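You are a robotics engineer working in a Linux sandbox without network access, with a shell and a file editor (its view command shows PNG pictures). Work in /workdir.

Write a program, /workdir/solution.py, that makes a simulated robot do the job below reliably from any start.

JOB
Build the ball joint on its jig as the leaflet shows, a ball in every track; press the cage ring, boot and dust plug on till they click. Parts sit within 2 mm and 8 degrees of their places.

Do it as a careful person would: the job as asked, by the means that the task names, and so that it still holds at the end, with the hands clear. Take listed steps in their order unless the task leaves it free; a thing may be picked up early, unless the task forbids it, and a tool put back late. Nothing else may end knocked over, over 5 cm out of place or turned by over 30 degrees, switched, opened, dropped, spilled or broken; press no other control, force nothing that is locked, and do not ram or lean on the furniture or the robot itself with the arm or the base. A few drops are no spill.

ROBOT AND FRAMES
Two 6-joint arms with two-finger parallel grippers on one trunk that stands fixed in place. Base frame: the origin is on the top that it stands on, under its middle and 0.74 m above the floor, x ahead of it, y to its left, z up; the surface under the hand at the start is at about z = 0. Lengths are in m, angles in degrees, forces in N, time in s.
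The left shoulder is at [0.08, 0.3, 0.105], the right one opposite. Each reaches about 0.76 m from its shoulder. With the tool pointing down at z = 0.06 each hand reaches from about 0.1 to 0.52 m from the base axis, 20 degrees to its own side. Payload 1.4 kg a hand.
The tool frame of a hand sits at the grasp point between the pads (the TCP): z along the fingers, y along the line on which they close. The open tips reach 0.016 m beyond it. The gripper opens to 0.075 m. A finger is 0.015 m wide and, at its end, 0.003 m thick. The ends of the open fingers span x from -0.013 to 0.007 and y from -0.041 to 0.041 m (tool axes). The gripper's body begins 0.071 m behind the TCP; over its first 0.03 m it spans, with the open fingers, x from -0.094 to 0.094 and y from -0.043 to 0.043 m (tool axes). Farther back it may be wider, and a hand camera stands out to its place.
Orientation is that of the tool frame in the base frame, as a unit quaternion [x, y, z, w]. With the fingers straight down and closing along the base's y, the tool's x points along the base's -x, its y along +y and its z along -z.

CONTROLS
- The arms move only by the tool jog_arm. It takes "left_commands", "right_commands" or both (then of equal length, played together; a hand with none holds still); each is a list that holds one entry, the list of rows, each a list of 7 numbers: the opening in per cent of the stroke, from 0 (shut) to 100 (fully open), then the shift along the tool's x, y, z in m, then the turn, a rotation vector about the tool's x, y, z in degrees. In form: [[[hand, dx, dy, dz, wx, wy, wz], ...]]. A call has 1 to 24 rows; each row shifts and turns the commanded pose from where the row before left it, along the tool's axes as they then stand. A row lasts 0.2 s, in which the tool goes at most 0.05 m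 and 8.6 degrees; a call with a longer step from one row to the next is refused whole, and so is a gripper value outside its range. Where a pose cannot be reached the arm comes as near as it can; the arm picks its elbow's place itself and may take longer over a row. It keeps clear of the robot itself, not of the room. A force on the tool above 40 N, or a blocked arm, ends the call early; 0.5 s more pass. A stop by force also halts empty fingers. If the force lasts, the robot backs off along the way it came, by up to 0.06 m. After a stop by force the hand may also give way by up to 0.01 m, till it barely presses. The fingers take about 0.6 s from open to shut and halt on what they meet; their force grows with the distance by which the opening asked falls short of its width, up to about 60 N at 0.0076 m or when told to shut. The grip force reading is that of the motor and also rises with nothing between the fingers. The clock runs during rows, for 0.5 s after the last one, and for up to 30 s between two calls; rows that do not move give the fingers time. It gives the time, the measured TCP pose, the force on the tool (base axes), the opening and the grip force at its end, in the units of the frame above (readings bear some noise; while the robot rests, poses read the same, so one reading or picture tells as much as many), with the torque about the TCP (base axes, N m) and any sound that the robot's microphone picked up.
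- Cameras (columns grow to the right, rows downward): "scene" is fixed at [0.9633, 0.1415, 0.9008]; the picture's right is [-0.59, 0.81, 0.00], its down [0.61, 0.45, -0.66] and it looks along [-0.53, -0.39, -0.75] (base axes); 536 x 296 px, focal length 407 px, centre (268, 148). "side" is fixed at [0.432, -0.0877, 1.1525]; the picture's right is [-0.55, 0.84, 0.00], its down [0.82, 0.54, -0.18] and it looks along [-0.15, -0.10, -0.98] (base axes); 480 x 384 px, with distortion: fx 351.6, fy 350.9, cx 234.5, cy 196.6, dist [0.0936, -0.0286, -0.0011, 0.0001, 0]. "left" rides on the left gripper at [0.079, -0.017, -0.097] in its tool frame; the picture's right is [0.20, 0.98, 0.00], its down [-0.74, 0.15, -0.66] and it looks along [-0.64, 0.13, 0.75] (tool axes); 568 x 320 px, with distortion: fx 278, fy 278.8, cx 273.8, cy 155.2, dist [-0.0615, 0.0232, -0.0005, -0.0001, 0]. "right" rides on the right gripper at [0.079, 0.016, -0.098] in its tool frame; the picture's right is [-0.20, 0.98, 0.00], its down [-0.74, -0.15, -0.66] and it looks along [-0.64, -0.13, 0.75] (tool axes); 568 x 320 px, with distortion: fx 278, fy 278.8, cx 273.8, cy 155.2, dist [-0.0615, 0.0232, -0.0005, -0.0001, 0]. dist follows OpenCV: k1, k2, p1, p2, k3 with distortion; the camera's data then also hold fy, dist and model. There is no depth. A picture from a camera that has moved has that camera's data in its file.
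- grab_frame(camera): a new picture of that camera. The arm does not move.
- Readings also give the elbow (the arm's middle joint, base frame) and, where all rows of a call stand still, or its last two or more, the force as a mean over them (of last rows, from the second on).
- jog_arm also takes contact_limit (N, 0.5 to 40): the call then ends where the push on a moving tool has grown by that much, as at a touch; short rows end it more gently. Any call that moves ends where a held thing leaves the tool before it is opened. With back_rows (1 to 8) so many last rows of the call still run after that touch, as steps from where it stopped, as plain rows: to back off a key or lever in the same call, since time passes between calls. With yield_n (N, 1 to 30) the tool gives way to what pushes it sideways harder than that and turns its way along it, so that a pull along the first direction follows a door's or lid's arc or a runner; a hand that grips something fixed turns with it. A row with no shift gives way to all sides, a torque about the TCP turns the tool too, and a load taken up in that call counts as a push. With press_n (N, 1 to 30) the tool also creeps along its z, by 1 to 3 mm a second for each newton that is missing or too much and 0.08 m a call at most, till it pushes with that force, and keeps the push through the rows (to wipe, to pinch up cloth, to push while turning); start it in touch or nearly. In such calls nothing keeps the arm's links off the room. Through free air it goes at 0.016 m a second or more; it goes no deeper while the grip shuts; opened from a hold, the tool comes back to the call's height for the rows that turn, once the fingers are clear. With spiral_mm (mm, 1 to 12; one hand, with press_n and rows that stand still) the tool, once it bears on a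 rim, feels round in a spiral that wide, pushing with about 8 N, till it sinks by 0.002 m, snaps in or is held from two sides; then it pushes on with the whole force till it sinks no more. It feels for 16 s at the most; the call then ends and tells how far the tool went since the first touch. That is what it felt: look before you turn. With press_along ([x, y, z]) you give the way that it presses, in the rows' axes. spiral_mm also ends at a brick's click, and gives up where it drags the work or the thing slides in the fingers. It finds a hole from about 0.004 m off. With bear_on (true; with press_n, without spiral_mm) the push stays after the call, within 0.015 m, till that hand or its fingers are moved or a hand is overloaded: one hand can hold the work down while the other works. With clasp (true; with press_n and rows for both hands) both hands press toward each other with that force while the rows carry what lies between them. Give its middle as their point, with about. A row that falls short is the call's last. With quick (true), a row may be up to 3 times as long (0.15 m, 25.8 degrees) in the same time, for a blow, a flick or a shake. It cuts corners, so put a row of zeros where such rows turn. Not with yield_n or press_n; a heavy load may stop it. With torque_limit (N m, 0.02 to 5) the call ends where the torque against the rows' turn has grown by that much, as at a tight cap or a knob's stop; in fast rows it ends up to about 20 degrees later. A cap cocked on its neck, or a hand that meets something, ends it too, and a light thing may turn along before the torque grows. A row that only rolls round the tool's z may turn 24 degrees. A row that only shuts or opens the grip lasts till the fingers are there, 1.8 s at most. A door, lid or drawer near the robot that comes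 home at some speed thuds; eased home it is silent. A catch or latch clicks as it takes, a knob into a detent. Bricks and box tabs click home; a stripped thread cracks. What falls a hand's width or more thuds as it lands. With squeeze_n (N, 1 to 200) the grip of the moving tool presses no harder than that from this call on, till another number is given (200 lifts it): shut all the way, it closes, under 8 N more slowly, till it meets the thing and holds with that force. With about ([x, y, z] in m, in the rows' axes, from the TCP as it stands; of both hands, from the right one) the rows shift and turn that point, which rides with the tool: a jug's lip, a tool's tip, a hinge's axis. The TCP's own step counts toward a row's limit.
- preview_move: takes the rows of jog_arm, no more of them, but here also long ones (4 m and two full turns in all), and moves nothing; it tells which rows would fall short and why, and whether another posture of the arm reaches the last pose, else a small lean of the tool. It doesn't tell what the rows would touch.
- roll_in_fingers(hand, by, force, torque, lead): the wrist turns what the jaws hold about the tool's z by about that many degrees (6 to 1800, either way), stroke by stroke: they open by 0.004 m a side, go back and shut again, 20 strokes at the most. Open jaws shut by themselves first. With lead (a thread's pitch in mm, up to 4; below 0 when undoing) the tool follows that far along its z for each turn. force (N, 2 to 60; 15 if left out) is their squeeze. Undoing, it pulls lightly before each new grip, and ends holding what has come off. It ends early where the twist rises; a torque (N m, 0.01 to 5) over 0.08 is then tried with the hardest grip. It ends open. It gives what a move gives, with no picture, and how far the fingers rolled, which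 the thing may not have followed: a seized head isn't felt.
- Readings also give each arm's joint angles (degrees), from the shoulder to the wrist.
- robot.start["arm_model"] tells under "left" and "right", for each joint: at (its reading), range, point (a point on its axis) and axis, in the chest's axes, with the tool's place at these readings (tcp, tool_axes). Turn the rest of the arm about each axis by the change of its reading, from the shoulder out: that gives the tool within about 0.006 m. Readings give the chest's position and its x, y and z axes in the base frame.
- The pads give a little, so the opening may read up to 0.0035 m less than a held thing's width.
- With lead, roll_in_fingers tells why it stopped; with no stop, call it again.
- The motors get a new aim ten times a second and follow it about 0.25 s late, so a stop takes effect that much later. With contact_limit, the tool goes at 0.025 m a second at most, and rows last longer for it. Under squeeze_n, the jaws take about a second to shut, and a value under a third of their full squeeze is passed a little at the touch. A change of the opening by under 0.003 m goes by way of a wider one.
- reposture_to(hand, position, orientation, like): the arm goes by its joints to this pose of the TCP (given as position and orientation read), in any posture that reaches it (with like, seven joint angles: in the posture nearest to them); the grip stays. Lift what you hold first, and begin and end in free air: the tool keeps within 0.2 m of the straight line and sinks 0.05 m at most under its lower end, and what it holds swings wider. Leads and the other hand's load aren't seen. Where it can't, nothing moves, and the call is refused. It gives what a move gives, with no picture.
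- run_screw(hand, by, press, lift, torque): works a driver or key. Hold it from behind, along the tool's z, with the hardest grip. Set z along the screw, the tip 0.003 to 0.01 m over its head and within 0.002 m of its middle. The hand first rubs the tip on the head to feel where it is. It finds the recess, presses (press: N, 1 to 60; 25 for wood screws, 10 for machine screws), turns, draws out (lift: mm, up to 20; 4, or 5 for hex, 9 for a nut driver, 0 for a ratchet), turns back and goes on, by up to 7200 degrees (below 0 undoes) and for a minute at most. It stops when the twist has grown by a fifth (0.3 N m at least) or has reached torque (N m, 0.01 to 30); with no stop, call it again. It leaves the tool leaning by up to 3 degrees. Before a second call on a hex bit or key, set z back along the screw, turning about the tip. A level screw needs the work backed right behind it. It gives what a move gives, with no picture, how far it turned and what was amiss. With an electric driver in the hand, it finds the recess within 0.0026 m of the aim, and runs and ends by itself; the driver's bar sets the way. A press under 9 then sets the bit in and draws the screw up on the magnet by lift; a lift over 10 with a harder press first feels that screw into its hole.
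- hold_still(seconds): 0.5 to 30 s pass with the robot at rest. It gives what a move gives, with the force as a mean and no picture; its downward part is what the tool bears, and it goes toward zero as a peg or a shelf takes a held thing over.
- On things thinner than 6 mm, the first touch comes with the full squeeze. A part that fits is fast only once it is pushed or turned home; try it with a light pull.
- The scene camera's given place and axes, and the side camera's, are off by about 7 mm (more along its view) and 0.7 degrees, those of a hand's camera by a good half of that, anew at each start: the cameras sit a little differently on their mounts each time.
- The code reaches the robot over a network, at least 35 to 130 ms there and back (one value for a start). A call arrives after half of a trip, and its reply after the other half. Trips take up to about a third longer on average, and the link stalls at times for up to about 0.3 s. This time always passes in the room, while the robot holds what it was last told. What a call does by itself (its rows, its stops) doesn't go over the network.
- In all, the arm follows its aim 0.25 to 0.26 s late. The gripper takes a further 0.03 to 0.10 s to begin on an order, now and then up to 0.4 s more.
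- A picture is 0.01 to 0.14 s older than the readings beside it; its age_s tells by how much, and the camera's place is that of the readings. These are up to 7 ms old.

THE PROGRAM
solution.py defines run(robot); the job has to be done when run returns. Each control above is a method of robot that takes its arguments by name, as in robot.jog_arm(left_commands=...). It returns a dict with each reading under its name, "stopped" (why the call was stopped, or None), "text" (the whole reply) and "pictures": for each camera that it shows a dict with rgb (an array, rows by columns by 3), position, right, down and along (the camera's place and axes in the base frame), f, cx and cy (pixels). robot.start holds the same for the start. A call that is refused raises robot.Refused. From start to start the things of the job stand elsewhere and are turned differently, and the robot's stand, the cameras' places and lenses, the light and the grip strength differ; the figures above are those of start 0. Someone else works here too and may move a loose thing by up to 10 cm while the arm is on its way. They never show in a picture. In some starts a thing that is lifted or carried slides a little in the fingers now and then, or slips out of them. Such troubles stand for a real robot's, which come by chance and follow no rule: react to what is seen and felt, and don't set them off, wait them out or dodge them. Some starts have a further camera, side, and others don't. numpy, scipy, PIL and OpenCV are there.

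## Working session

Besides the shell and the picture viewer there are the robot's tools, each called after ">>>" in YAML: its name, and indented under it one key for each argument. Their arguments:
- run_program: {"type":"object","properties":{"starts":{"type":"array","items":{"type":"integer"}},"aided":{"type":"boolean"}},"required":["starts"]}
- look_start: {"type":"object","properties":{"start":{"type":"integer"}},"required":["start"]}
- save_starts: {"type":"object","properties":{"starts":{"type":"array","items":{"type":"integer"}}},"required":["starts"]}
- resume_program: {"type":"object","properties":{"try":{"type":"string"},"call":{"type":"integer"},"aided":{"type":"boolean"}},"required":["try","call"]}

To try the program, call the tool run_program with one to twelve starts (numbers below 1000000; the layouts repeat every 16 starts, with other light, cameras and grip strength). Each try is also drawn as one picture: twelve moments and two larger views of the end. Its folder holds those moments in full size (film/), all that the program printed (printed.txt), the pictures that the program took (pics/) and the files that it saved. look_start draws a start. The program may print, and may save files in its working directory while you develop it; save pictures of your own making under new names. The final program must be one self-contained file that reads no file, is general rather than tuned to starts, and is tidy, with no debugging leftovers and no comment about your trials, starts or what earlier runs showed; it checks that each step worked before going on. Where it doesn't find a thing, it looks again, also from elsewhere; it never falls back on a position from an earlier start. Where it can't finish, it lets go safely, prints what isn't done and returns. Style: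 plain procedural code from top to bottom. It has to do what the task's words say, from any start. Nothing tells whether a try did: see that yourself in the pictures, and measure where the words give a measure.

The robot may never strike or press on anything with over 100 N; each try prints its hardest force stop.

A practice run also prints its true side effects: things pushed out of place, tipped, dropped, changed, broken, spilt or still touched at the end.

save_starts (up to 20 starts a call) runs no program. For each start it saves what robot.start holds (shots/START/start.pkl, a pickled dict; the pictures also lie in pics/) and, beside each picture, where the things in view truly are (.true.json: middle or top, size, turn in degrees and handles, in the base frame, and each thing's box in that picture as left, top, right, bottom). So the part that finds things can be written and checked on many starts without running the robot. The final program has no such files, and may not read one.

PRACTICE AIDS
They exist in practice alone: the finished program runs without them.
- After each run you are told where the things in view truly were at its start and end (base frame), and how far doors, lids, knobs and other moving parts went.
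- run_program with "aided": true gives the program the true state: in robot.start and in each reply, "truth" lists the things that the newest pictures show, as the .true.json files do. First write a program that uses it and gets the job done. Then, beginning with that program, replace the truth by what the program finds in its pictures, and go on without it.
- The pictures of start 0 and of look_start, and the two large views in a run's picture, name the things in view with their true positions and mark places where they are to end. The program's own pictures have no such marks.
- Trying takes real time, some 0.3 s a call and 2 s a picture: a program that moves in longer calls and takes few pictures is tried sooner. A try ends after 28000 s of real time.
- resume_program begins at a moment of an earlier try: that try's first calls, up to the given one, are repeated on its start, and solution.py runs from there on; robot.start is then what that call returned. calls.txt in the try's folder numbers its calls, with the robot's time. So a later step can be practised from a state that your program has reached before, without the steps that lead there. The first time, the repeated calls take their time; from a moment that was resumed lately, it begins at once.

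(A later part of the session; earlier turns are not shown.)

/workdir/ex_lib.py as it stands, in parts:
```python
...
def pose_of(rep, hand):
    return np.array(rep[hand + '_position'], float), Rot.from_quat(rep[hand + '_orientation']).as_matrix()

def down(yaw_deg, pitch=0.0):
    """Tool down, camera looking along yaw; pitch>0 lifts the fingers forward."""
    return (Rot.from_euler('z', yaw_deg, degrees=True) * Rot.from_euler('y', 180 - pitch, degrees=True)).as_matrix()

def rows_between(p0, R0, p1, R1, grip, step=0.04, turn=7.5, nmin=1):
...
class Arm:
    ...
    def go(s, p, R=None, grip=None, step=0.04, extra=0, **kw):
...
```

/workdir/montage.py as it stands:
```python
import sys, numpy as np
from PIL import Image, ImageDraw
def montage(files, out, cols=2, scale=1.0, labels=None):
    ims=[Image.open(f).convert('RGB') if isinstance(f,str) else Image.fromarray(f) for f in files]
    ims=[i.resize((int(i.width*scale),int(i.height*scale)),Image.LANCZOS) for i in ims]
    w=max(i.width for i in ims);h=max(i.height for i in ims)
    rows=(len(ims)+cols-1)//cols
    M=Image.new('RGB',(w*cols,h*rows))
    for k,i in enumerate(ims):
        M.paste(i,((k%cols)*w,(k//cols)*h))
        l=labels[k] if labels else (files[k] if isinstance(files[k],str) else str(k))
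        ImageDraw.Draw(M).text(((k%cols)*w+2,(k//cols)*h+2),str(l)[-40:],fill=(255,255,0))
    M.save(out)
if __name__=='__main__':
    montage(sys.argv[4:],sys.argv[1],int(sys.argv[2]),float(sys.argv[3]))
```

```bash
cd /workdir; cat >> ex_lib.py <<'E'

SIDE = {'left': 1.0, 'right': -1.0}
LIMITS = np.array([[-148, 173], [-88, 118], [2, 175], [-88, 88], [2, 178], [-118, 118]], float)
FLIP = np.diag([-1.0, 1.0, -1.0])
def rx(a): c, s = np.cos(a), np.sin(a); return np.array([[1, 0, 0], [0, c, -s], [0, s, c]])
def ry(a): c, s = np.cos(a), np.sin(a); return np.array([[c, 0, s], [0, 1, 0], [-s, 0, c]])
def rz(a): c, s = np.cos(a), np.sin(a); return np.array([[c, -s, 0], [s, c, 0], [0, 0, 1]])
def ik(hand, p, R):
    s = SIDE[hand]
    w = p - 0.044 * R[:, 0] - 0.1662 * R[:, 2] - np.array([0.06, 0.3 * s, 0.105])
    phi = np.arctan2(w[1], w[0])
    M = rz(-phi) @ R @ FLIP
    psi, a, b = np.arctan2(M[0, 2], M[2, 2]), -np.arcsin(np.clip(M[1, 2], -1, 1)), np.arctan2(M[1, 0], M[1, 1])
    r, h = np.hypot(w[0], w[1]) - 0.02 + 0.074 * np.sin(psi), w[2] + 0.074 * np.cos(psi)
    l1, l2 = 0.264, np.hypot(0.245, 0.06)
    c = (r * r + h * h - l1 * l1 - l2 * l2) / (2 * l1 * l2)
    if abs(c) > 1: return None
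    bend = np.arccos(c)
    q2 = np.arctan2(r, h) - np.arctan2(l2 * np.sin(bend), l1 + l2 * c)
    q4 = bend + np.arctan2(0.06, 0.245)
    return np.degrees([-s * phi, q2, q4, np.pi + psi - q2 - q4, np.pi / 2 + s * a, s * b])
def margin(hand, p, R):
    q = ik(hand, np.asarray(p, float), R)
    if q is None: return -99.
    return min((q - LIMITS[:, 0]).min(), (LIMITS[:, 1] - q).min())
def fk(hand, q):
    s = SIDE[hand]; q = np.radians(q)
    R = rz(-s * q[0]); p = np.array([0.06, 0.3 * s, 0.105]) + R @ [0.02, 0, 0]
    R = R @ ry(q[1]); p = p + R @ [0, 0, 0.264]
    R = R @ ry(q[2] - np.pi / 2); p = p + R @ [0.245, 0, 0.06]
    R = R @ ry(q[3] - np.pi / 2); p = p + R @ [0, 0, -0.074]
    R = R @ rx(s * (q[4] - np.pi / 2)) @ rz(s * q[5]) @ FLIP
    return p + R @ [0.044, 0, 0.1662], R
E
python3 - <<'E'
from ex_lib import *
np.set_printoptions(suppress=True,precision=2,linewidth=200)
s=pickle.load(open('shots/1/start.pkl','rb'))
for h in ['left','right']:
    p,R=pose_of(s,h); print(ik(h,p,R), s[h+'_joint angles'], fk(h,ik(h,p,R))[0]-p)
for pit in (0,10,20,-10):
  print('pitch',pit)
  for r in np.arange(0.0,0.62,0.04):
    zs=[z for z in np.arange(-0.02,0.5,0.005) if margin('left',[0.06+r,0.3,z],down(0,pit))>2]
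    print(f'  r={r:.2f}', (round(min(zs),3),round(max(zs),3)) if zs else None, end='')
  print()
E
```

```text
[  0.68 -21.31 111.08  61.04  89.67   0.77] [0.7, -21.3, 0.0, 111.1, 61.1, 89.7, 0.7] [ 0.  0. -0.]
[ 0.48 25.6  73.87 81.79 89.19 -0.1 ] [0.5, 25.7, 0.0, 73.8, 81.9, 89.2, -0.2] [-0. -0. -0.]
pitch 0
  r=0.00 (np.float64(-0.02), np.float64(0.045))  r=0.04 (np.float64(-0.02), np.float64(0.095))  r=0.08 (np.float64(-0.02), np.float64(0.125))  r=0.12 (np.float64(-0.02), np.float64(0.145))  r=0.16 (np.float64(-0.02), np.float64(0.16))  r=0.20 (np.float64(-0.02), np.float64(0.17))  r=0.24 (np.float64(-0.02), np.float64(0.17))  r=0.28 (np.float64(-0.02), np.float64(0.165))  r=0.32 (np.float64(-0.02), np.float64(0.15))  r=0.36 (np.float64(-0.02), np.float64(0.13))  r=0.40 (np.float64(-0.02), np.float64(0.1))  r=0.44 (np.float64(-0.02), np.float64(0.06))  r=0.48 None  r=0.52 None  r=0.56 None  r=0.60 None
pitch 10
  r=0.00 (np.float64(-0.02), np.float64(0.01))  r=0.04 (np.float64(-0.02), np.float64(0.095))  r=0.08 (np.float64(-0.02), np.float64(0.14))  r=0.12 (np.float64(-0.02), np.float64(0.17))  r=0.16 (np.float64(-0.02), np.float64(0.19))  r=0.20 (np.float64(-0.02), np.float64(0.2))  r=0.24 (np.float64(-0.02), np.float64(0.205))  r=0.28 (np.float64(-0.02), np.float64(0.205))  r=0.32 (np.float64(-0.02), np.float64(0.2))  r=0.36 (np.float64(-0.02), np.float64(0.185))  r=0.40 (np.float64(-0.02), np.float64(0.165))  r=0.44 (np.float64(-0.02), np.float64(0.135))  r=0.48 (np.float64(-0.02), np.float64(0.085))  r=0.52 (np.float64(-0.02), np.float64(-0.02))  r=0.56 None  r=0.60 None
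pitch 20
  r=0.00 None  r=0.04 (np.float64(-0.02), np.float64(0.095))  r=0.08 (np.float64(-0.02), np.float64(0.16))  r=0.12 (np.float64(-0.02), np.float64(0.195))  r=0.16 (np.float64(-0.02), np.float64(0.22))  r=0.20 (np.float64(-0.02), np.float64(0.24))  r=0.24 (np.float64(-0.02), np.float64(0.25))  r=0.28 (np.float64(-0.02), np.float64(0.25))  r=0.32 (np.float64(-0.02), np.float64(0.25))  r=0.36 (np.float64(-0.02), np.float64(0.24))  r=0.40 (np.float64(-0.02), np.float64(0.22))  r=0.44 (np.float64(-0.02), np.float64(0.195))  r=0.48 (np.float64(-0.02), np.float64(0.16))  r=0.52 (np.float64(-0.02), np.float64(0.1))  r=0.56 (np.float64(-0.02), np.float64(-0.005))  r=0.60 None
pitch -10
  r=0.00 (np.float64(-0.02), np.float64(0.06))  r=0.04 (np.float64(-0.02), np.float64(0.09))  r=0.08 (np.float64(-0.02), np.float64(0.115))  r=0.12 (np.float64(-0.02), np.float64(0.13))  r=0.16 (np.float64(-0.02), np.float64(0.135))  r=0.20 (np.float64(-0.02), np.float64(0.135))  r=0.24 (np.float64(-0.02), np.float64(0.13))  r=0.28 (np.float64(-0.02), np.float64(0.12))  r=0.32 (np.float64(-0.02), np.float64(0.1))  r=0.36 (np.float64(-0.02), np.float64(0.07))  r=0.40 (np.float64(-0.02), np.float64(0.03))  r=0.44 None  r=0.48 None  r=0.52 None  r=0.56 None  r=0.60 None
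```

```bash
cd /workdir; cat > solution.py <<'E'
import sys; sys.path.insert(0,'/workdir')
from ex_lib import *
def run(robot):
    a = Arm(robot, 'left')
    a.go([0.38, 0.29, 0.17], down(0, 25))
    for (x, z, pit),ys in (((0.52, 0.21, 45),(0.23,0.12,0.02,-0.07)), ((0.485, 0.14, 45),(-0.07,0.02,0.12,0.23)),((0.45,0.10,30),(0.23,0.12))):
        for y in ys:
            print(margin('left',[x,y,z],down(0,pit)))
            a.go([x, y, z], down(0, pit))
            r = robot.grab_frame(camera='left')
E
python3 - <<'E'
from ex_lib import *
for (x, z, pit),ys in (((0.52, 0.21, 45),(0.23,0.12,0.02,-0.07)), ((0.485, 0.14, 45),(-0.07,0.02,0.12,0.23)),((0.45,0.10,30),(0.23,0.12))):
    for y in ys: print(margin('left',[x,y,z],down(0,pit)))
E
```

```text
44.94298946083817
38.8744169817722
23.41496115382209
-99.0
29.628529968465635
47.52239483966773
57.13927556561315
62.18741942590708
49.16260996218281
44.18687853468185
```

>>> run_program:
  starts: [6]

```text
start 6: the program ran to its end; ended at 14 s after 21 calls; force stops 0; side effects: none; picture: runs/004_start6/film.png
truly, at the start (base frame, m): outer race middle [0.22, 0.473, 0.013], turned 157.0 degrees; ball cage middle [0.429, 0.049, 0.009], turned 180.0 degrees; inner race middle [0.176, 0.129, 0.017], turned -66.0 degrees; steel ball middle [0.306, 0.12, 0.018], turned 99.0 degrees; steel ball middle [0.231, 0.188, 0.018], turned 39.0 degrees; steel ball middle [0.411, -0.165, 0.008], turned -121.0 degrees; steel ball middle [0.118, 0.128, 0.008], turned 133.0 degrees; steel ball middle [0.33, 0.2, 0.018], turned -14.0 degrees; steel ball middle [0.382, 0.108, 0.008], turned -16.0 degrees; cage ring middle [0.406, 0.164, 0.006], turned -88.0 degrees; rubber boot middle [0.323, 0.036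, 0.035], turned 180.0 degrees; dust plug middle [0.316, 0.402, 0.015], turned -179.0 degrees; stepped jaw middle [0.383, -0.219, 0.012], turned -87.0 degrees; stepped jaw middle [0.327, -0.219, 0.012], turned -96.0 degrees; stepped jaw middle [0.267, -0.219, 0.012], turned -86.0 degrees; leaflet middle [0.59, 0.073, 0.133], turned -90.0 degrees
truly, at the end (base frame, m): outer race middle [0.22, 0.473, 0.013], turned 157.0 degrees; ball cage middle [0.429, 0.049, 0.009], turned 180.0 degrees; inner race middle [0.176, 0.129, 0.017], turned -66.0 degrees; steel ball middle [0.306, 0.12, 0.018], turned 99.0 degrees; steel ball middle [0.231, 0.188, 0.018], turned 39.0 degrees; steel ball middle [0.411, -0.165, 0.008], turned -121.0 degrees; steel ball middle [0.118, 0.128, 0.008], turned 133.0 degrees; steel ball middle [0.33, 0.2, 0.018], turned -14.0 degrees; steel ball middle [0.382, 0.108, 0.008], turned -16.0 degrees; cage ring middle [0.406, 0.164, 0.006], turned -88.0 degrees; rubber boot middle [0.323, 0.036, 0.035], turned 180.0 degrees; dust plug middle [0.316, 0.402, 0.015], turned -179.0 degrees; stepped jaw middle [0.383, -0.219, 0.012], turned -87.0 degrees; stepped jaw middle [0.327, -0.219, 0.012], turned -96.0 degrees; leaflet middle [0.59, 0.073, 0.133], turned -90.0 degrees; stepped jaw middle [0.267, -0.219, 0.012], turned -86.0 degrees
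t=1.4 cmd [0.38 0.29 0.17] err [-0.6  0.3 -1.2] rot [-0.42  0.87 -0.21] F [4.6, -0.2, 2.7] j [1.6, -1.8, 0.0, 97.0, 60.6, 90.1, 1.4] op 0.075 pics []
44.94298946083817
t=2.8 cmd [0.52 0.23 0.21] err [-5.3  1.  -1. ] rot [-0.17  0.59 -0.19] F [0.4, 1.9, -0.9] j [10.4, 12.5, 0.0, 80.0, 43.5, 96.9, 7.4] op 0.075 pics []
38.8744169817722
t=4.1 cmd [0.52 0.12 0.21] err [-0.5  0.1  3.5] rot [-0.65 -0.65 -0.52] F [-4.6, 3.2, -4.1] j [25.5, 21.7, 0.0, 67.1, 48.3, 107.3, 18.6] op 0.075 pics []
23.41496115382209
t=5.4 cmd [0.52 0.02 0.21] err [-0.7  0.8  2. ] rot [-0.59 -0.28 -0.37] F [-11.2, 9.8, -9.3] j [36.7, 40.2, 0.0, 37.5, 63.0, 114.5, 27.7] op 0.075 pics []
-99.0
t=6.2 cmd [ 0.52 -0.07  0.21] err [ 0.  68.7  7.9] rot [-1.42 -1.16 -0.46] F [-4.8, 5.4, -2.2] j [38.7, 50.3, 0.0, 17.7, 72.2, 115.8, 29.4] op 0.075 pics []
29.628529968465635
t=7.5 cmd [ 0.485 -0.07   0.14 ] err [-2.1 71.6 -9.2] rot [ 0.9   1.57 -0.37] F [10.5, -8.7, 4.0] j [41.4, 31.9, 0.0, 68.9, 44.1, 117.4, 31.9] op 0.075 pics []
47.52239483966773
t=8.7 cmd [0.485 0.02  0.14 ] err [-1.9 69.5 -8. ] rot [0.7  0.95 0.41] F [7.6, -6.6, 3.2] j [32.1, 18.1, 0.0, 89.3, 33.5, 112.4, 24.3] op 0.075 pics []
57.13927556561315
t=10.0 cmd [0.485 0.12  0.14 ] err [ 0.  67.9 -5.6] rot [0.19 0.84 0.45] F [2.6, -2.2, 1.0] j [18.4, 8.3, 0.0, 101.7, 27.4, 103.2, 13.7] op 0.075 pics []
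62.18741942590708
t=11.3 cmd [0.485 0.23  0.14 ] err [-0.5 69.  -4.8] rot [-0.07  0.95  0.47] F [3.7, -0.3, 1.7] j [0.2, 4.1, 0.0, 106.5, 25.4, 90.4, 0.6] op 0.075 pics []
49.16260996218281
t=12.6 cmd [0.45 0.23 0.1 ] err [-1.6 69.6 -0.7] rot [ 0.05 -0.74  0.25] F [-4.5, -1.6, -1.9] j [0.1, 7.4, 0.0, 105.1, 36.7, 90.3, 0.3] op 0.075 pics []
44.18687853468185
t=13.8 cmd [0.45 0.12 0.1 ] err [-2.1 69.4  0.5] rot [-0.49 -0.74 -0.37] F [-7.7, 3.6, -3.0] j [17.7, 11.1, 0.0, 100.4, 38.7, 98.3, 15.2] op 0.075 pics []
```

```bash
cd /workdir; ls runs/004_start6/pics/*.png; python3 - <<'E'
from PIL import Image
import glob, numpy as np
from montage import montage
fs=sorted(glob.glob('runs/004_start6/pics/0*_left.png'))[1:]
ims=[np.array(Image.open(f).convert('RGB'))[::-1,::-1].copy() for f in fs]
montage(ims,'tmp/m1.png',3,1.0,fs)
E
```

```text
runs/004_start6/pics/000_left.png
runs/004_start6/pics/000_right.png
runs/004_start6/pics/000_scene.png
runs/004_start6/pics/000_side.png
runs/004_start6/pics/003_left.png
runs/004_start6/pics/005_left.png
runs/004_start6/pics/008_left.png
runs/004_start6/pics/010_left.png
runs/004_start6/pics/012_left.png
runs/004_start6/pics/014_left.png
runs/004_start6/pics/016_left.png
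runs/004_start6/pics/019_left.png
runs/004_start6/pics/021_left.png
runs/004_start6/pics/023_left.png
```

View /workdir/tmp/m1.png

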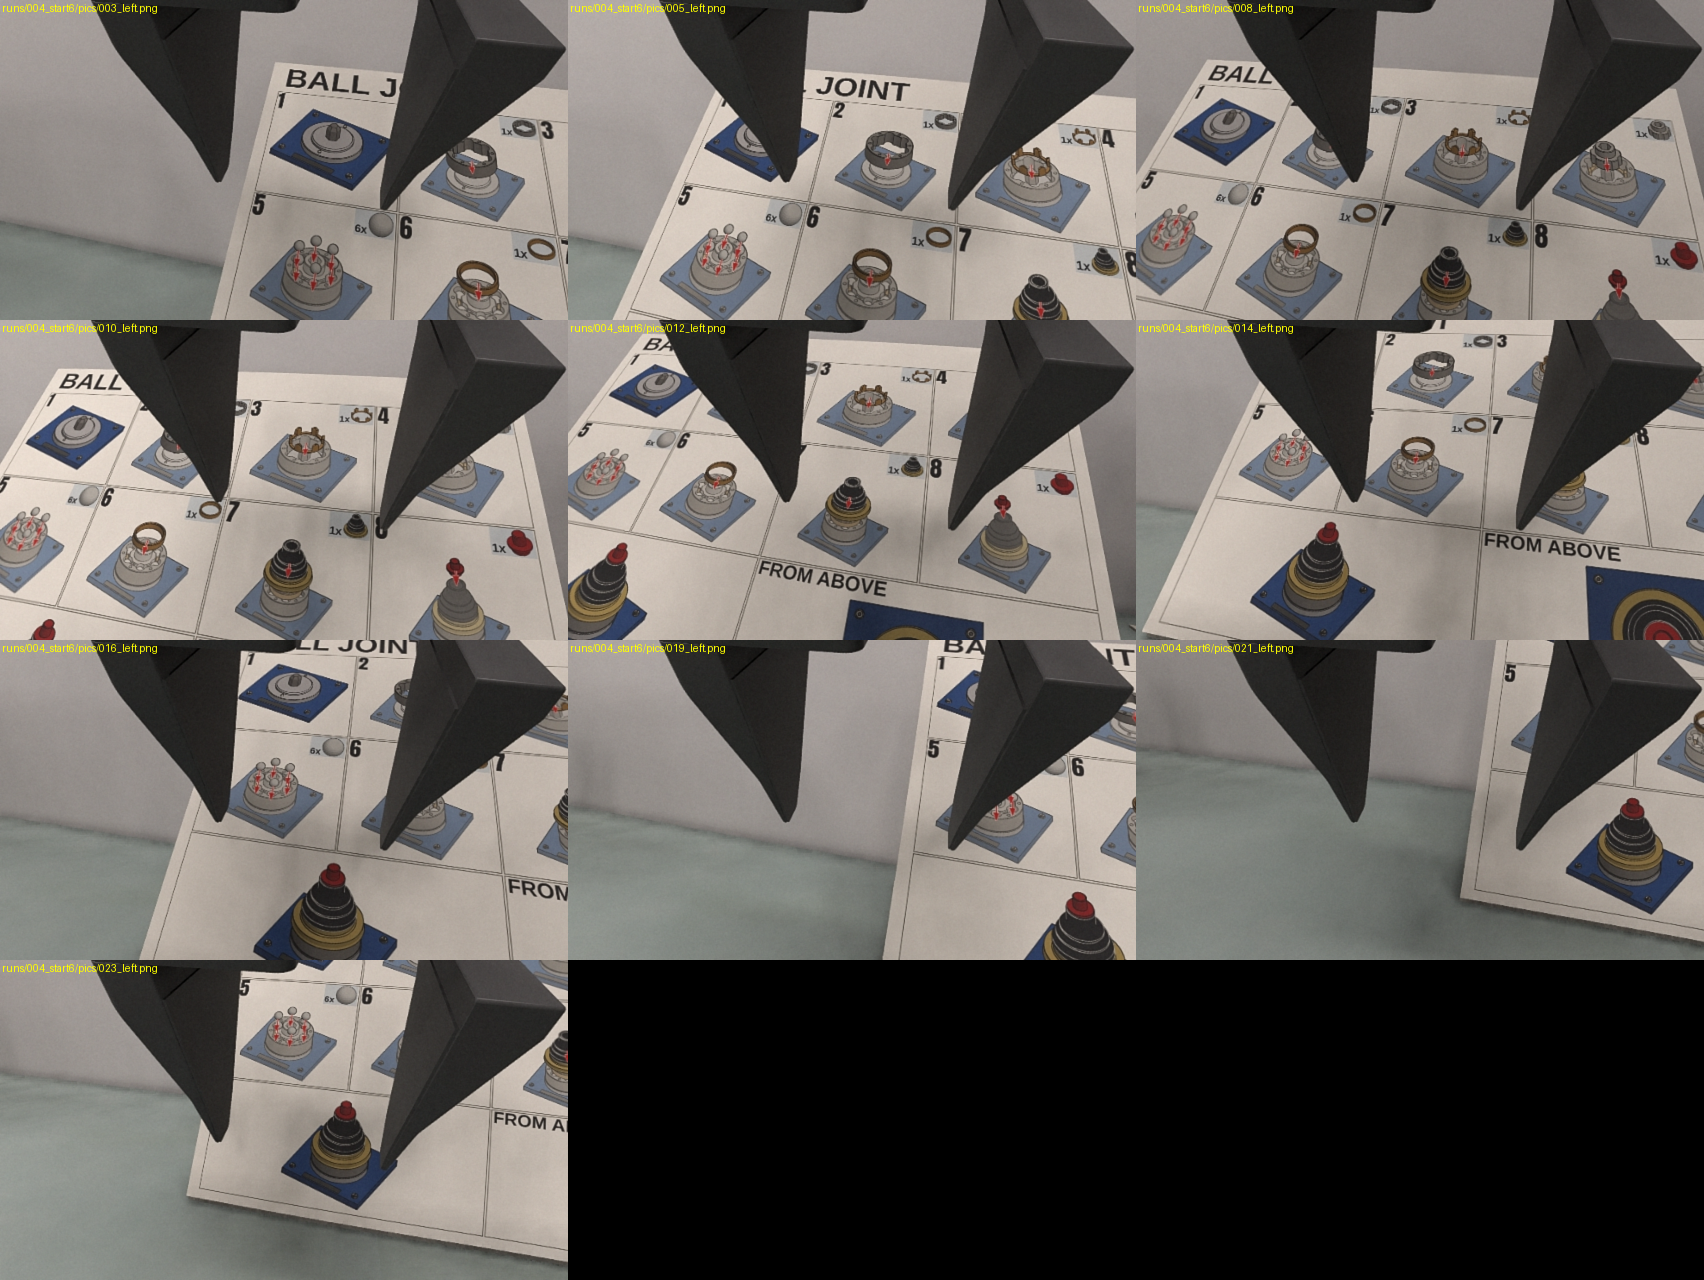

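```bash
cd /workdir; python3 - <<'E'
from PIL import Image
import glob, numpy as np
from montage import montage
def c(n,x,y,w=130,h=120):
    a=np.array(Image.open(f'runs/004_start6/pics/{n:03d}_left.png').convert('RGB'))[::-1,::-1]
    a=a[max(0,y-h//2):y+h//2,x-w//2:x+w//2].astype(float)
    return (255*(a/220).clip(0,1)**0.7).astype('uint8')
ims=[c(3,330,145),c(5,320,165),c(8,325,165),c(8,475,170),c(3,315,270),c(5,305,275),c(12,280,195),c(21,495,215)]
montage(ims,'tmp/m1.png',4,3.4)
E
```

```text
(no output)
```

View /workdir/tmp/m1.png

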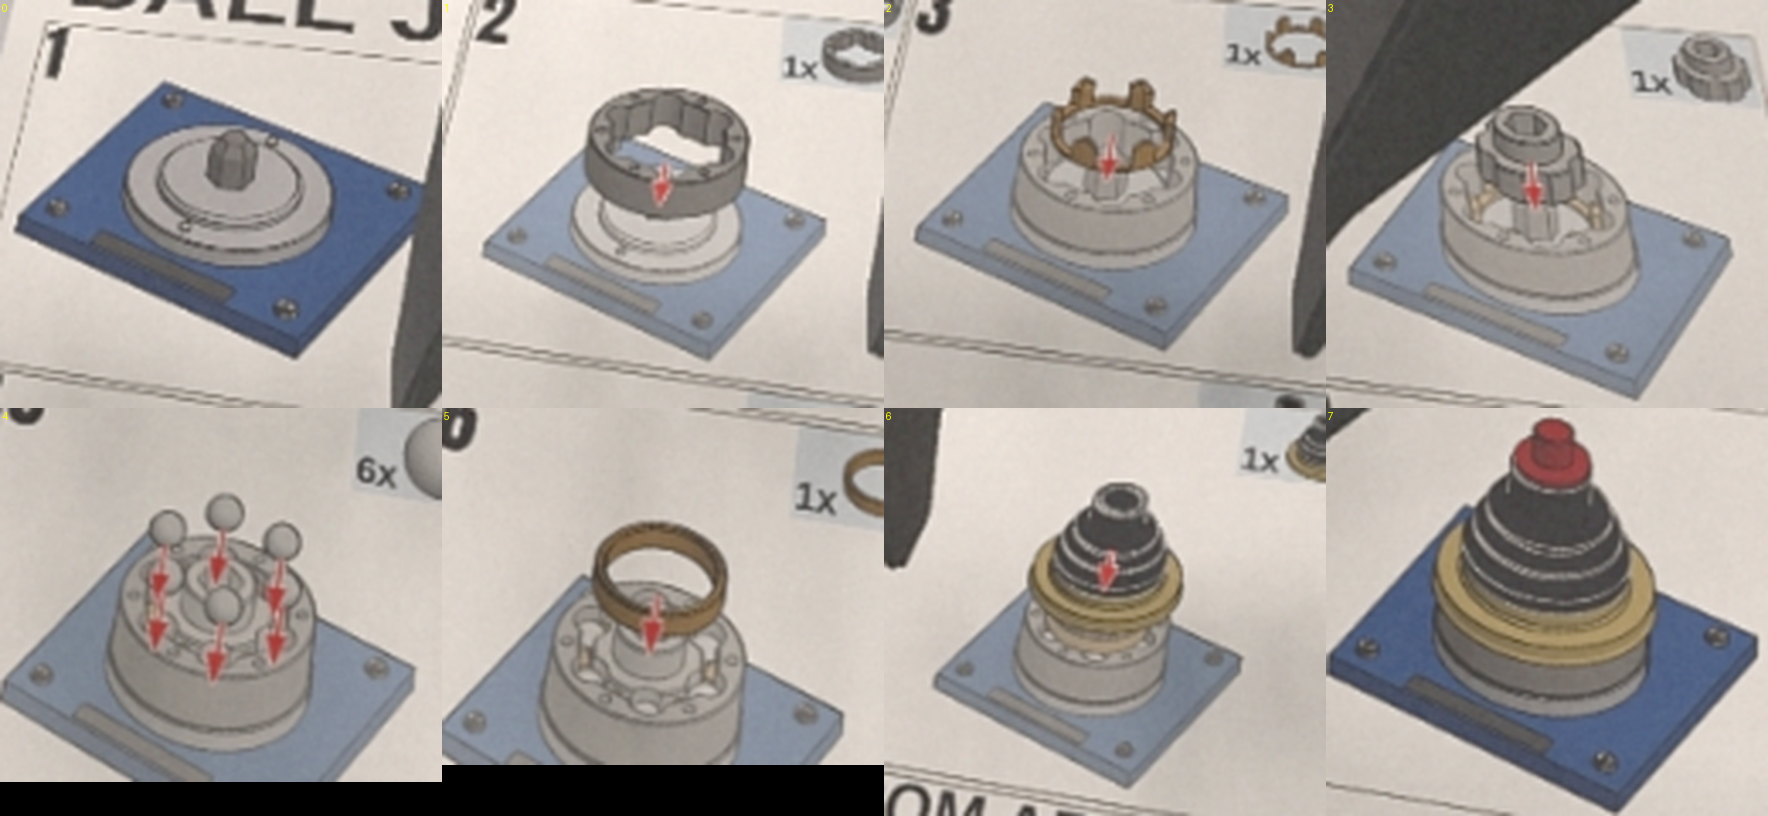

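```bash
cd /workdir
cat >> ex_lib.py <<'E'

import cv2
CAM_AT = {'left': np.array([0.079, -0.017, -0.097]), 'right': np.array([0.079, 0.016, -0.098])}
def cam_of(pic):
    R = np.array([pic['right'], pic['down'], pic['along']], float).T
    U, _, Vt = np.linalg.svd(R)
    K = np.array([[pic['f'], 0, pic['cx']], [0, pic.get('fy', pic['f']), pic['cy']], [0, 0, 1]])
    return dict(p=np.array(pic['position'], float), R=U @ Vt, K=K, dist=np.array(pic.get('dist', np.zeros(5)), float))
def project(c, P):
    X = (np.asarray(P, float) - c['p']) @ c['R']
    x, y = X[..., 0] / X[..., 2], X[..., 1] / X[..., 2]
    k1, k2, p1, p2, k3 = c['dist']; r2 = x * x + y * y
    g = 1 + r2 * (k1 + r2 * (k2 + r2 * k3))
    u = x * g + 2 * p1 * x * y + p2 * (r2 + 2 * x * x); v = y * g + p1 * (r2 + 2 * y * y) + 2 * p2 * x * y
    return np.stack([c['K'][0, 0] * u + c['K'][0, 2], c['K'][1, 1] * v + c['K'][1, 2]], -1)
def rays(c, px):
    n = cv2.undistortPoints(np.asarray(px, float).reshape(-1, 1, 2), c['K'], c['dist']).reshape(-1, 2)
    return np.c_[n, np.ones(len(n))] @ c['R'].T
def on_plane(c, px, z):
    d = rays(c, px)
    return c['p'] + d * ((z - c['p'][2]) / d[:, 2])[:, None]
def look_pose(hand, target, dist, elev, az, mount):
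    """tool pose with camera aimed at target (a little above picture centre, away from fingers)"""
    pc, Rc = mount
    R = down(az, 49 - elev + 8)
    d = R @ Rc @ np.array([0, -0.14, 1]); d /= np.linalg.norm(d)
    return np.array(target) - dist * d - R @ pc, R
def mount_of(rep, hand):
    p, R = pose_of(rep, hand); c = cam_of(rep['pictures'][hand])
    return R.T @ (c['p'] - p), R.T @ c['R']
def path_margin(hand, p0, R0, p1, R1, n=12):
    rv = Rot.from_matrix(R0.T @ R1).as_rotvec()
    return min(margin(hand, p0 + (p1 - p0) * t, R0 @ Rot.from_rotvec(rv * t).as_matrix()) for t in np.linspace(0, 1, n))
def go_joint(a, p, R, **kw):
    q0, q1 = ik(a.hand, a.p, a.R), ik(a.hand, np.array(p, float), R)
    n = int(max(2, np.ceil(np.abs(q1 - q0).max() / 4.5)))
    rows = []; pp, RR = a.p, a.R
    for t in np.linspace(0, 1, n + 1)[1:]:
        pn, Rn = fk(a.hand, q0 + (q1 - q0) * t)
        rows += rows_between(pp, RR, pn, Rn, a.grip, 0.045, 8.3); pp, RR = pn, Rn
    rows += [[float(a.grip), 0, 0, 0, 0, 0, 0]] * 2
    for i in range(0, len(rows), 24):
        a.rep = a.robot.jog_arm(**{a.hand + '_commands': [rows[i:i + 24]]}, **kw)
        if a.rep['stopped'] or 'out of reach' in a.rep['text']: print('STOP', a.rep['stopped'], a.rep['text'])
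    a.p, a.R = pp, RR
    return a.rep
E
python3 - <<'E'
from ex_lib import *
np.set_printoptions(suppress=True,precision=4,linewidth=200)
for i in range(16):
    s=pickle.load(open(f'shots/{i}/start.pkl','rb'))
    out=[]
    for cn in ['scene','side']:
        pic=s['pictures'][cn]; c=cam_of(pic); a=pic['rgb'].astype(float)
        m=((a[...,2]>1.45*a[...,0])&(a[...,2]>1.15*a[...,1])&(a[...,2]>70)).astype('uint8')
        m=cv2.morphologyEx(m,cv2.MORPH_CLOSE,np.ones((3,3)))
        cs,_=cv2.findContours(m,cv2.RETR_EXTERNAL,cv2.CHAIN_APPROX_NONE)
        for k in cs:
            if len(k)<40: continue
            P=on_plane(c,k[:,0],0.008)
            (x,y),(w,h),an=cv2.minAreaRect((P[:,:2]*1000).astype('float32'))
            if 80<w<170 and 80<h<170 and np.hypot(x,y)<520: out.append((round(x),round(y),round(w),round(h),round(an)))
    print(i,out, mount_of(s,'left')[0], mount_of(s,'right')[0],Rot.from_matrix(mount_of(s,'left')[1]).as_rotvec(degrees=True),Rot.from_matrix(mount_of(s,'right')[1]).as_rotvec(degrees=True))
E
```

```text
0 [(334, -17, 130, 111, 0), (321, -15, 125, 112, 0)] [ 0.0803 -0.0168 -0.0969] [ 0.078   0.0167 -0.0984] [-34.3204 -28.0397  74.7207] [-29.5814 -36.2877  96.8299]
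1 [(295, -164, 135, 130, 48), (281, -169, 116, 131, 45)] [ 0.0783 -0.0157 -0.0975] [ 0.0789  0.0154 -0.0986] [-34.2852 -27.9413  74.7199] [-29.3842 -36.1943  96.7743]
2 [(297, 274, 124, 115, 90), (295, 273, 126, 111, 89)] [ 0.077  -0.0157 -0.0947] [ 0.0777  0.0164 -0.0984] [-34.4    -27.9591  74.6591] [-29.4754 -36.1491  96.7661]
3 [(195, 219, 124, 120, 45), (176, 223, 123, 110, 45)] [ 0.0781 -0.016  -0.0975] [ 0.0794  0.0158 -0.0985] [-34.3431 -27.9793  74.7273] [-29.4153 -36.1933  96.7593]
4 [(228, -101, 114, 126, 45), (212, -113, 114, 126, 45)] [ 0.0781 -0.0158 -0.0973] [ 0.0791  0.0153 -0.0988] [-34.3372 -27.9209  74.6251] [-29.637  -36.2766  96.7253]
5 [(298, 277, 116, 125, 1), (282, 271, 124, 111, 90)] [ 0.0783 -0.0171 -0.0974] [ 0.0795  0.0169 -0.0984] [-34.3428 -28.0916  74.7528] [-29.5449 -36.3232  96.8945]
6 [(298, 181, 117, 128, 0), (286, 163, 113, 124, 0)] [ 0.0789 -0.0169 -0.0979] [ 0.0786  0.017  -0.0985] [-34.2559 -27.9143  74.5988] [-29.3075 -36.1517  96.7832]
7 [(288, 283, 115, 126, 0), (275, 272, 127, 114, 89)] [ 0.0793 -0.0167 -0.0974] [ 0.0784  0.0171 -0.0984] [-34.3963 -28.0429  74.7211] [-29.5413 -36.1873  96.8961]
8 [(331, -14, 110, 124, 90), (327, -10, 112, 123, 90)] [ 0.0782 -0.0164 -0.0976] [ 0.0792  0.016  -0.0986] [-34.3653 -27.9568  74.5765] [-29.4588 -36.193   96.7598]
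9 [(273, 161, 112, 124, 0), (287, 171, 114, 125, 0)] [ 0.0785 -0.016  -0.0978] [ 0.0782  0.0156 -0.0984] [-34.3544 -27.8171  74.6091] [-29.4948 -36.148   96.7905]
10 [(270, 73, 114, 124, 0), (283, 77, 114, 126, 0)] [ 0.0788 -0.0155 -0.0975] [ 0.0786  0.0151 -0.0985] [-34.3722 -28.0562  74.7202] [-29.5448 -36.2569  96.7594]
11 [(273, 155, 113, 126, 1), (282, 170, 124, 113, 90)] [ 0.0791 -0.0157 -0.0977] [ 0.0777  0.0155 -0.0984] [-34.3049 -27.9096  74.7788] [-29.469  -36.1385  96.8512]
12 [(297, 64, 115, 128, 1), (284, 73, 112, 124, 0)] [ 0.078  -0.0166 -0.0976] [ 0.0793  0.0161 -0.0984] [-34.3325 -28.0616  74.7112] [-29.4771 -36.2751  96.8673]
13 [(296, 165, 129, 114, 90), (286, 168, 124, 113, 90)] [ 0.0778 -0.0165 -0.0976] [ 0.0796  0.0161 -0.0985] [-34.3179 -27.9063  74.7193] [-29.6136 -36.2549  96.8519]
14 [(235, -166, 115, 128, 45), (220, -166, 113, 124, 46)] [ 0.0788 -0.017  -0.0977] [ 0.0786  0.017  -0.0983] [-34.2991 -27.948   74.8499] [-29.6065 -36.309   96.904 ]
15 [(342, -16, 113, 127, 90), (339, -20, 126, 112, 0)] [ 0.0791 -0.0162 -0.0976] [ 0.078   0.0165 -0.0982] [-34.468  -27.933   74.6039] [-29.6216 -36.2653  96.7067]
```

```bash
cd /workdir; cat > solution.py <<'E'
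import sys; sys.path.insert(0,'/workdir')
from ex_lib import *
def view_pose(target, dist, elev, az, mount):
    pc, Rc = mount
    R = down(az, 49 - elev + 8)
    d = R @ Rc @ np.array([-0.05, -0.14, 1]); d /= np.linalg.norm(d)
    return np.array(target) - dist * d - R @ pc, R
def plan(mount):
    V=[]
    J=[0.28,0.272,0.02]
    for dist,elev,az in [(0.19,57,0),(0.19,75,0),(0.19,88,0),(0.17,57,45),(0.17,57,90),(0.19,85,90),(0.17,45,110),(0.22,45,60),(0.25,40,0),(0.2,57,-45),(0.17,57,-90),(0.19,85,-90),(0.17,45,-110),(0.22,57,-70),(0.25,65,0),(0.16,57,0)]:
        V.append(('jig',)+view_pose(J,dist,elev,az,mount))
    for name,t,az0 in [('outer',[0.258,0.452,0.02],37),('cage',[0.38,0.516,0.01],34),('inner',[0.404,0.344,0.02],7),('boot',[0.411,0.018,0.035],-39),('ring',[0.13,0.103,0.01],-70)]:
        for dist,elev,daz in [(0.17,57,0),(0.17,88,80),(0.16,45,50)]:
            if name=='boot': dist+=0.02
            if name in('boot','ring'): daz=-daz if name=='boot' else daz
            V.append((name,)+view_pose(t,dist,elev,az0+daz,mount))
    V.append(('plug',)+view_pose([0.165,0.242,0.015],0.17,57,-30,mount))
    V.append(('plug',)+view_pose([0.165,0.242,0.015],0.17,45,50,mount))
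    return V
def run(robot):
    a = Arm(robot, 'left')
    log=[]
    for name,p,R in plan(mount_of(robot.start,'left')):
        if margin('left',p,R)<2: print('skip',name); continue
        if log and log[-1]['name']!=name:
            q=ik('left',a.p,a.R); q[1]-=12; go_joint(a,*fk('left',q))
            q=ik('left',p,R); q[1]-=12; go_joint(a,*fk('left',q))
        r=go_joint(a,p,R)
        g=robot.grab_frame(camera='left')
        log.append(dict(name=name,cmd=(p,R),rep={k:v for k,v in r.items() if k!='pictures'},pic=g['pictures']['left']))
        print(name, np.round(ik('left',*pose_of(r,'left'))-ik('left',p,R),2), r['left_ft_force'])
    pickle.dump(log,open('log.pkl','wb'))
E
python3 - <<'E'
from solution import *
s=pickle.load(open('shots/7/start.pkl','rb'))
for name,p,R in plan(mount_of(s,'left')): print(name,np.round(p,3),round(margin('left',p,R)))
E
```

```text
jig [0.256 0.277 0.081] 22
jig [0.276 0.277 0.086] 7
jig [0.291 0.277 0.085] -4
jig [0.266 0.267 0.065] 26
jig [0.274 0.259 0.065] 25
jig [0.275 0.279 0.086] 19
jig [0.282 0.249 0.061] -4
jig [0.248 0.224 0.096] 18
jig [0.193 0.273 0.11 ] 20
jig [0.262 0.296 0.09 ] 20
jig [0.286 0.285 0.065] 26
jig [0.285 0.265 0.086] 15
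jig [0.293 0.291 0.061] 12
jig [0.269 0.311 0.107] 16
jig [0.239 0.273 0.138] 3
jig [0.272 0.279 0.056] 28
outer [0.244 0.449 0.065] 26
outer [0.247 0.46  0.065] 16
outer [0.25  0.437 0.054] 35
cage [0.365 0.514 0.055] 19
cage [0.37  0.524 0.055] 8
cage [0.372 0.502 0.044] 33
inner [0.39  0.349 0.065] 21
inner [0.398 0.356 0.065] 11
inner [0.39  0.335 0.054] 34
boot [0.395 0.037 0.096] -4
boot [0.41  0.006 0.1  ] -99
boot [0.416 0.048 0.083] 16
ring [0.131 0.118 0.055] 29
ring [0.14  0.111 0.055] 19
ring [0.118 0.115 0.044] 35
plug [0.157 0.254 0.06 ] 21
plug [0.146 0.229 0.056] 16
```

>>> run_program:
  starts: [7]

```text
start 7: the program ran to its end; ended at 111 s after 71 calls; force stops 0; side effects: none; picture: runs/005_start7/film.png
truly, at the start (base frame, m): outer race middle [0.258, 0.452, 0.013], turned -5.0 degrees; ball cage middle [0.38, 0.516, 0.009], turned -9.0 degrees; inner race middle [0.404, 0.344, 0.017], turned 54.0 degrees; steel ball middle [0.449, 0.264, 0.008], turned -4.0 degrees; steel ball middle [0.418, 0.208, 0.008], turned 44.0 degrees; steel ball middle [0.138, 0.19, 0.008], turned -116.0 degrees; steel ball middle [0.191, 0.128, 0.008], turned -89.0 degrees; steel ball middle [0.257, 0.369, 0.008], turned 18.0 degrees; steel ball middle [0.146, -0.018, 0.008], turned 13.0 degrees; cage ring middle [0.13, 0.103, 0.006], turned 173.0 degrees; rubber boot middle [0.411, 0.018, 0.035], turned 155.0 degrees; dust plug middle [0.165, 0.242, 0.015], turned -37.0 degrees; stepped jaw middle [0.383, -0.119, 0.012], turned -87.0 degrees; stepped jaw middle [0.327, -0.119, 0.012], turned -96.0 degrees; leaflet middle [0.617, -0.4, 0.133], turned -90.0 degrees; leaflet middle [0.596, 0.145, 0.133], turned -93.0 degrees
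truly, at the end (base frame, m): outer race middle [0.258, 0.452, 0.013], turned -5.0 degrees; ball cage middle [0.38, 0.516, 0.009], turned -9.0 degrees; inner race middle [0.404, 0.344, 0.017], turned 54.0 degrees; steel ball middle [0.449, 0.264, 0.008], turned -4.0 degrees; steel ball middle [0.418, 0.208, 0.008], turned 44.0 degrees; steel ball middle [0.138, 0.19, 0.008], turned -116.0 degrees; steel ball middle [0.191, 0.128, 0.008], turned -89.0 degrees; steel ball middle [0.257, 0.369, 0.008], turned 18.0 degrees; steel ball middle [0.146, -0.018, 0.008], turned 13.0 degrees; cage ring middle [0.13, 0.103, 0.006], turned 173.0 degrees; rubber boot middle [0.411, 0.018, 0.035], turned 155.0 degrees; dust plug middle [0.165, 0.242, 0.015], turned -37.0 degrees; ball holder middle [0.263, 0.035, 0.005], turned -90.0 degrees; stepped jaw middle [0.383, -0.119, 0.012], turned -87.0 degrees; stepped jaw middle [0.327, -0.119, 0.012], turned -96.0 degrees; leaflet middle [0.617, -0.4, 0.133], turned -90.0 degrees
9, -5.5, -0.5]
cage [-0.29  0.98 -0.46  0.78 -0.52  0.39] [4.0, 3.0, 0.0]
inner [-0.62 -0.34  0.19 -0.44  0.18 -0.28] [-7.3, -0.5, -1.6]
inner [-0.12 -0.67  0.44 -0.52  0.34 -0.58] [-2.3, -1.7, -0.5]
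inner [-0.58  0.81 -0.36  0.53 -0.89  0.22] [4.0, 0.8, 0.0]
skip boot
skip boot
boot [-0.39 -1.1   0.86 -0.61  0.21 -0.19] [-4.8, 3.6, -2.6]
ring [-0.04 -0.95  0.31  0.55 -0.35 -0.09] [0.0, 1.1, 1.3]
ring [ 0.09 -0.58  0.48 -0.52  0.6  -0.51] [-3.2, 1.2, -0.6]
ring [-0.41 -0.37 -0.11  0.69 -0.69 -0.25] [2.6, -2.6, 1.2]
STOP None clock: 106.1
left_position: [0.1671, 0.2145, 0.0817]
left_orientation: [0.232, 0.964, -0.032, 0.127]
left_ft_force: [0.4, -2.7, 1.4]
left_torque: [0.03, -0.11, 0.03]
left_opening: 0.0749
left_finger_force: 0.1
left_joint angles: [38.6, -35.9, 0.0, 138.2, 62.9, 92.8, 11.2]
left_elbow: [-0.0461, 0.3839, 0.3188]
left hand out of reach, approached as far as the arm can: row 10 (row 10: the arm would meet the robot's body; short by 0.011 m and 1.0 degrees)
right_position: [0.3966, -0.2949, 0.129]
right_orientation: [0.001, 1.0, 0.006, -0.013]
right_ft_force: [0.2, 0.2, 0.1]
right_torque: [0.0, 0.03, 0.04]
right_opening: 0.0749
right_finger_force: 0.1
right_joint angles: [0.5, 26.1, 0.0, 71.8, 83.6, 89.3, 0.6]
right_elbow: [0.196, -0.299, 0.342]
left joints allow a turn about the tool's z of: [0.0, -50.0]
chest position: [0.0, -0.0001, 0.105]
chest axes: [[1.0, 0.0, 0.0], [0.0, 1.0, 0.0], [0.0, 0.0, 1.0]]
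plug [ 8.68  1.59 -1.3  -3.57 -0.78 11.74] [-1.9, 0.1, -1.4]
STOP None clock: 110.9
left_position: [0.1437, 0.1986, 0.0606]
left_orientation: [-0.157, 0.986, 0.014, 0.053]
left_ft_force: [3.8, -0.8, 1.1]
left_torque: [-0.12, -0.03, -0.02]
left_opening: 0.0749
left_finger_force: 0.0
left_joint angles: [41.2, -29.4, 0.0, 140.1, 66.6, 95.7, 59.2]
left_elbow: [-0.022, 0.3719, 0.335]
left hand out of reach, approached as far as the arm can: row 13 (row 13: the arm would meet the robot's body; short by 0.001 m and 4.0 degrees)
right_position: [0.3966, -0.2949, 0.129]
right_orientation: [0.001, 1.0, 0.006, -0.013]
right_ft_force: [-0.5, -0.1, -1.4]
right_torque: [-0.02, -0.01, -0.01]
right_opening: 0.0749
right_finger_force: 0.0
right_joint angles: [0.5, 26.1, 0.0, 71.8, 83.6, 89.3, 0.6]
right_elbow: [0.196, -0.299, 0.342]
left joints allow a turn about the tool's z of: [60.0, 0.0]
chest position: [0.0, -0.0001, 0.105]
chest axes: [[1.0, 0.0, 0.0], [0.0, 1.0, 0.0], [0.0, 0.0, 1.0]]
plug [  5.95   8.34  -4.15  -5.85  -6.26 -25.99] [3.8, -0.8, 1.1]
```

```bash
cd /workdir; python3 - <<'E'
import pickle,numpy as np
from montage import montage
L=pickle.load(open('runs/005_start7/log.pkl','rb'))
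print([(i,l['name']) for i,l in enumerate(L)])
ims=[l['pic']['rgb'][::-1,::-1].copy() for l in L]
montage(ims[:9],'tmp/m1.png',3,1.0)
crop=[i[110:290,200:400] for i in ims]
montage(crop[14:26],'tmp/m2.png',4,2.4,list(range(14,26)))
E
```

```text
[(0, 'jig'), (1, 'jig'), (2, 'jig'), (3, 'jig'), (4, 'jig'), (5, 'jig'), (6, 'jig'), (7, 'jig'), (8, 'jig'), (9, 'jig'), (10, 'jig'), (11, 'jig'), (12, 'jig'), (13, 'jig'), (14, 'outer'), (15, 'outer'), (16, 'outer'), (17, 'cage'), (18, 'cage'), (19, 'cage'), (20, 'inner'), (21, 'inner'), (22, 'inner'), (23, 'boot'), (24, 'ring'), (25, 'ring'), (26, 'ring'), (27, 'plug'), (28, 'plug')]
```

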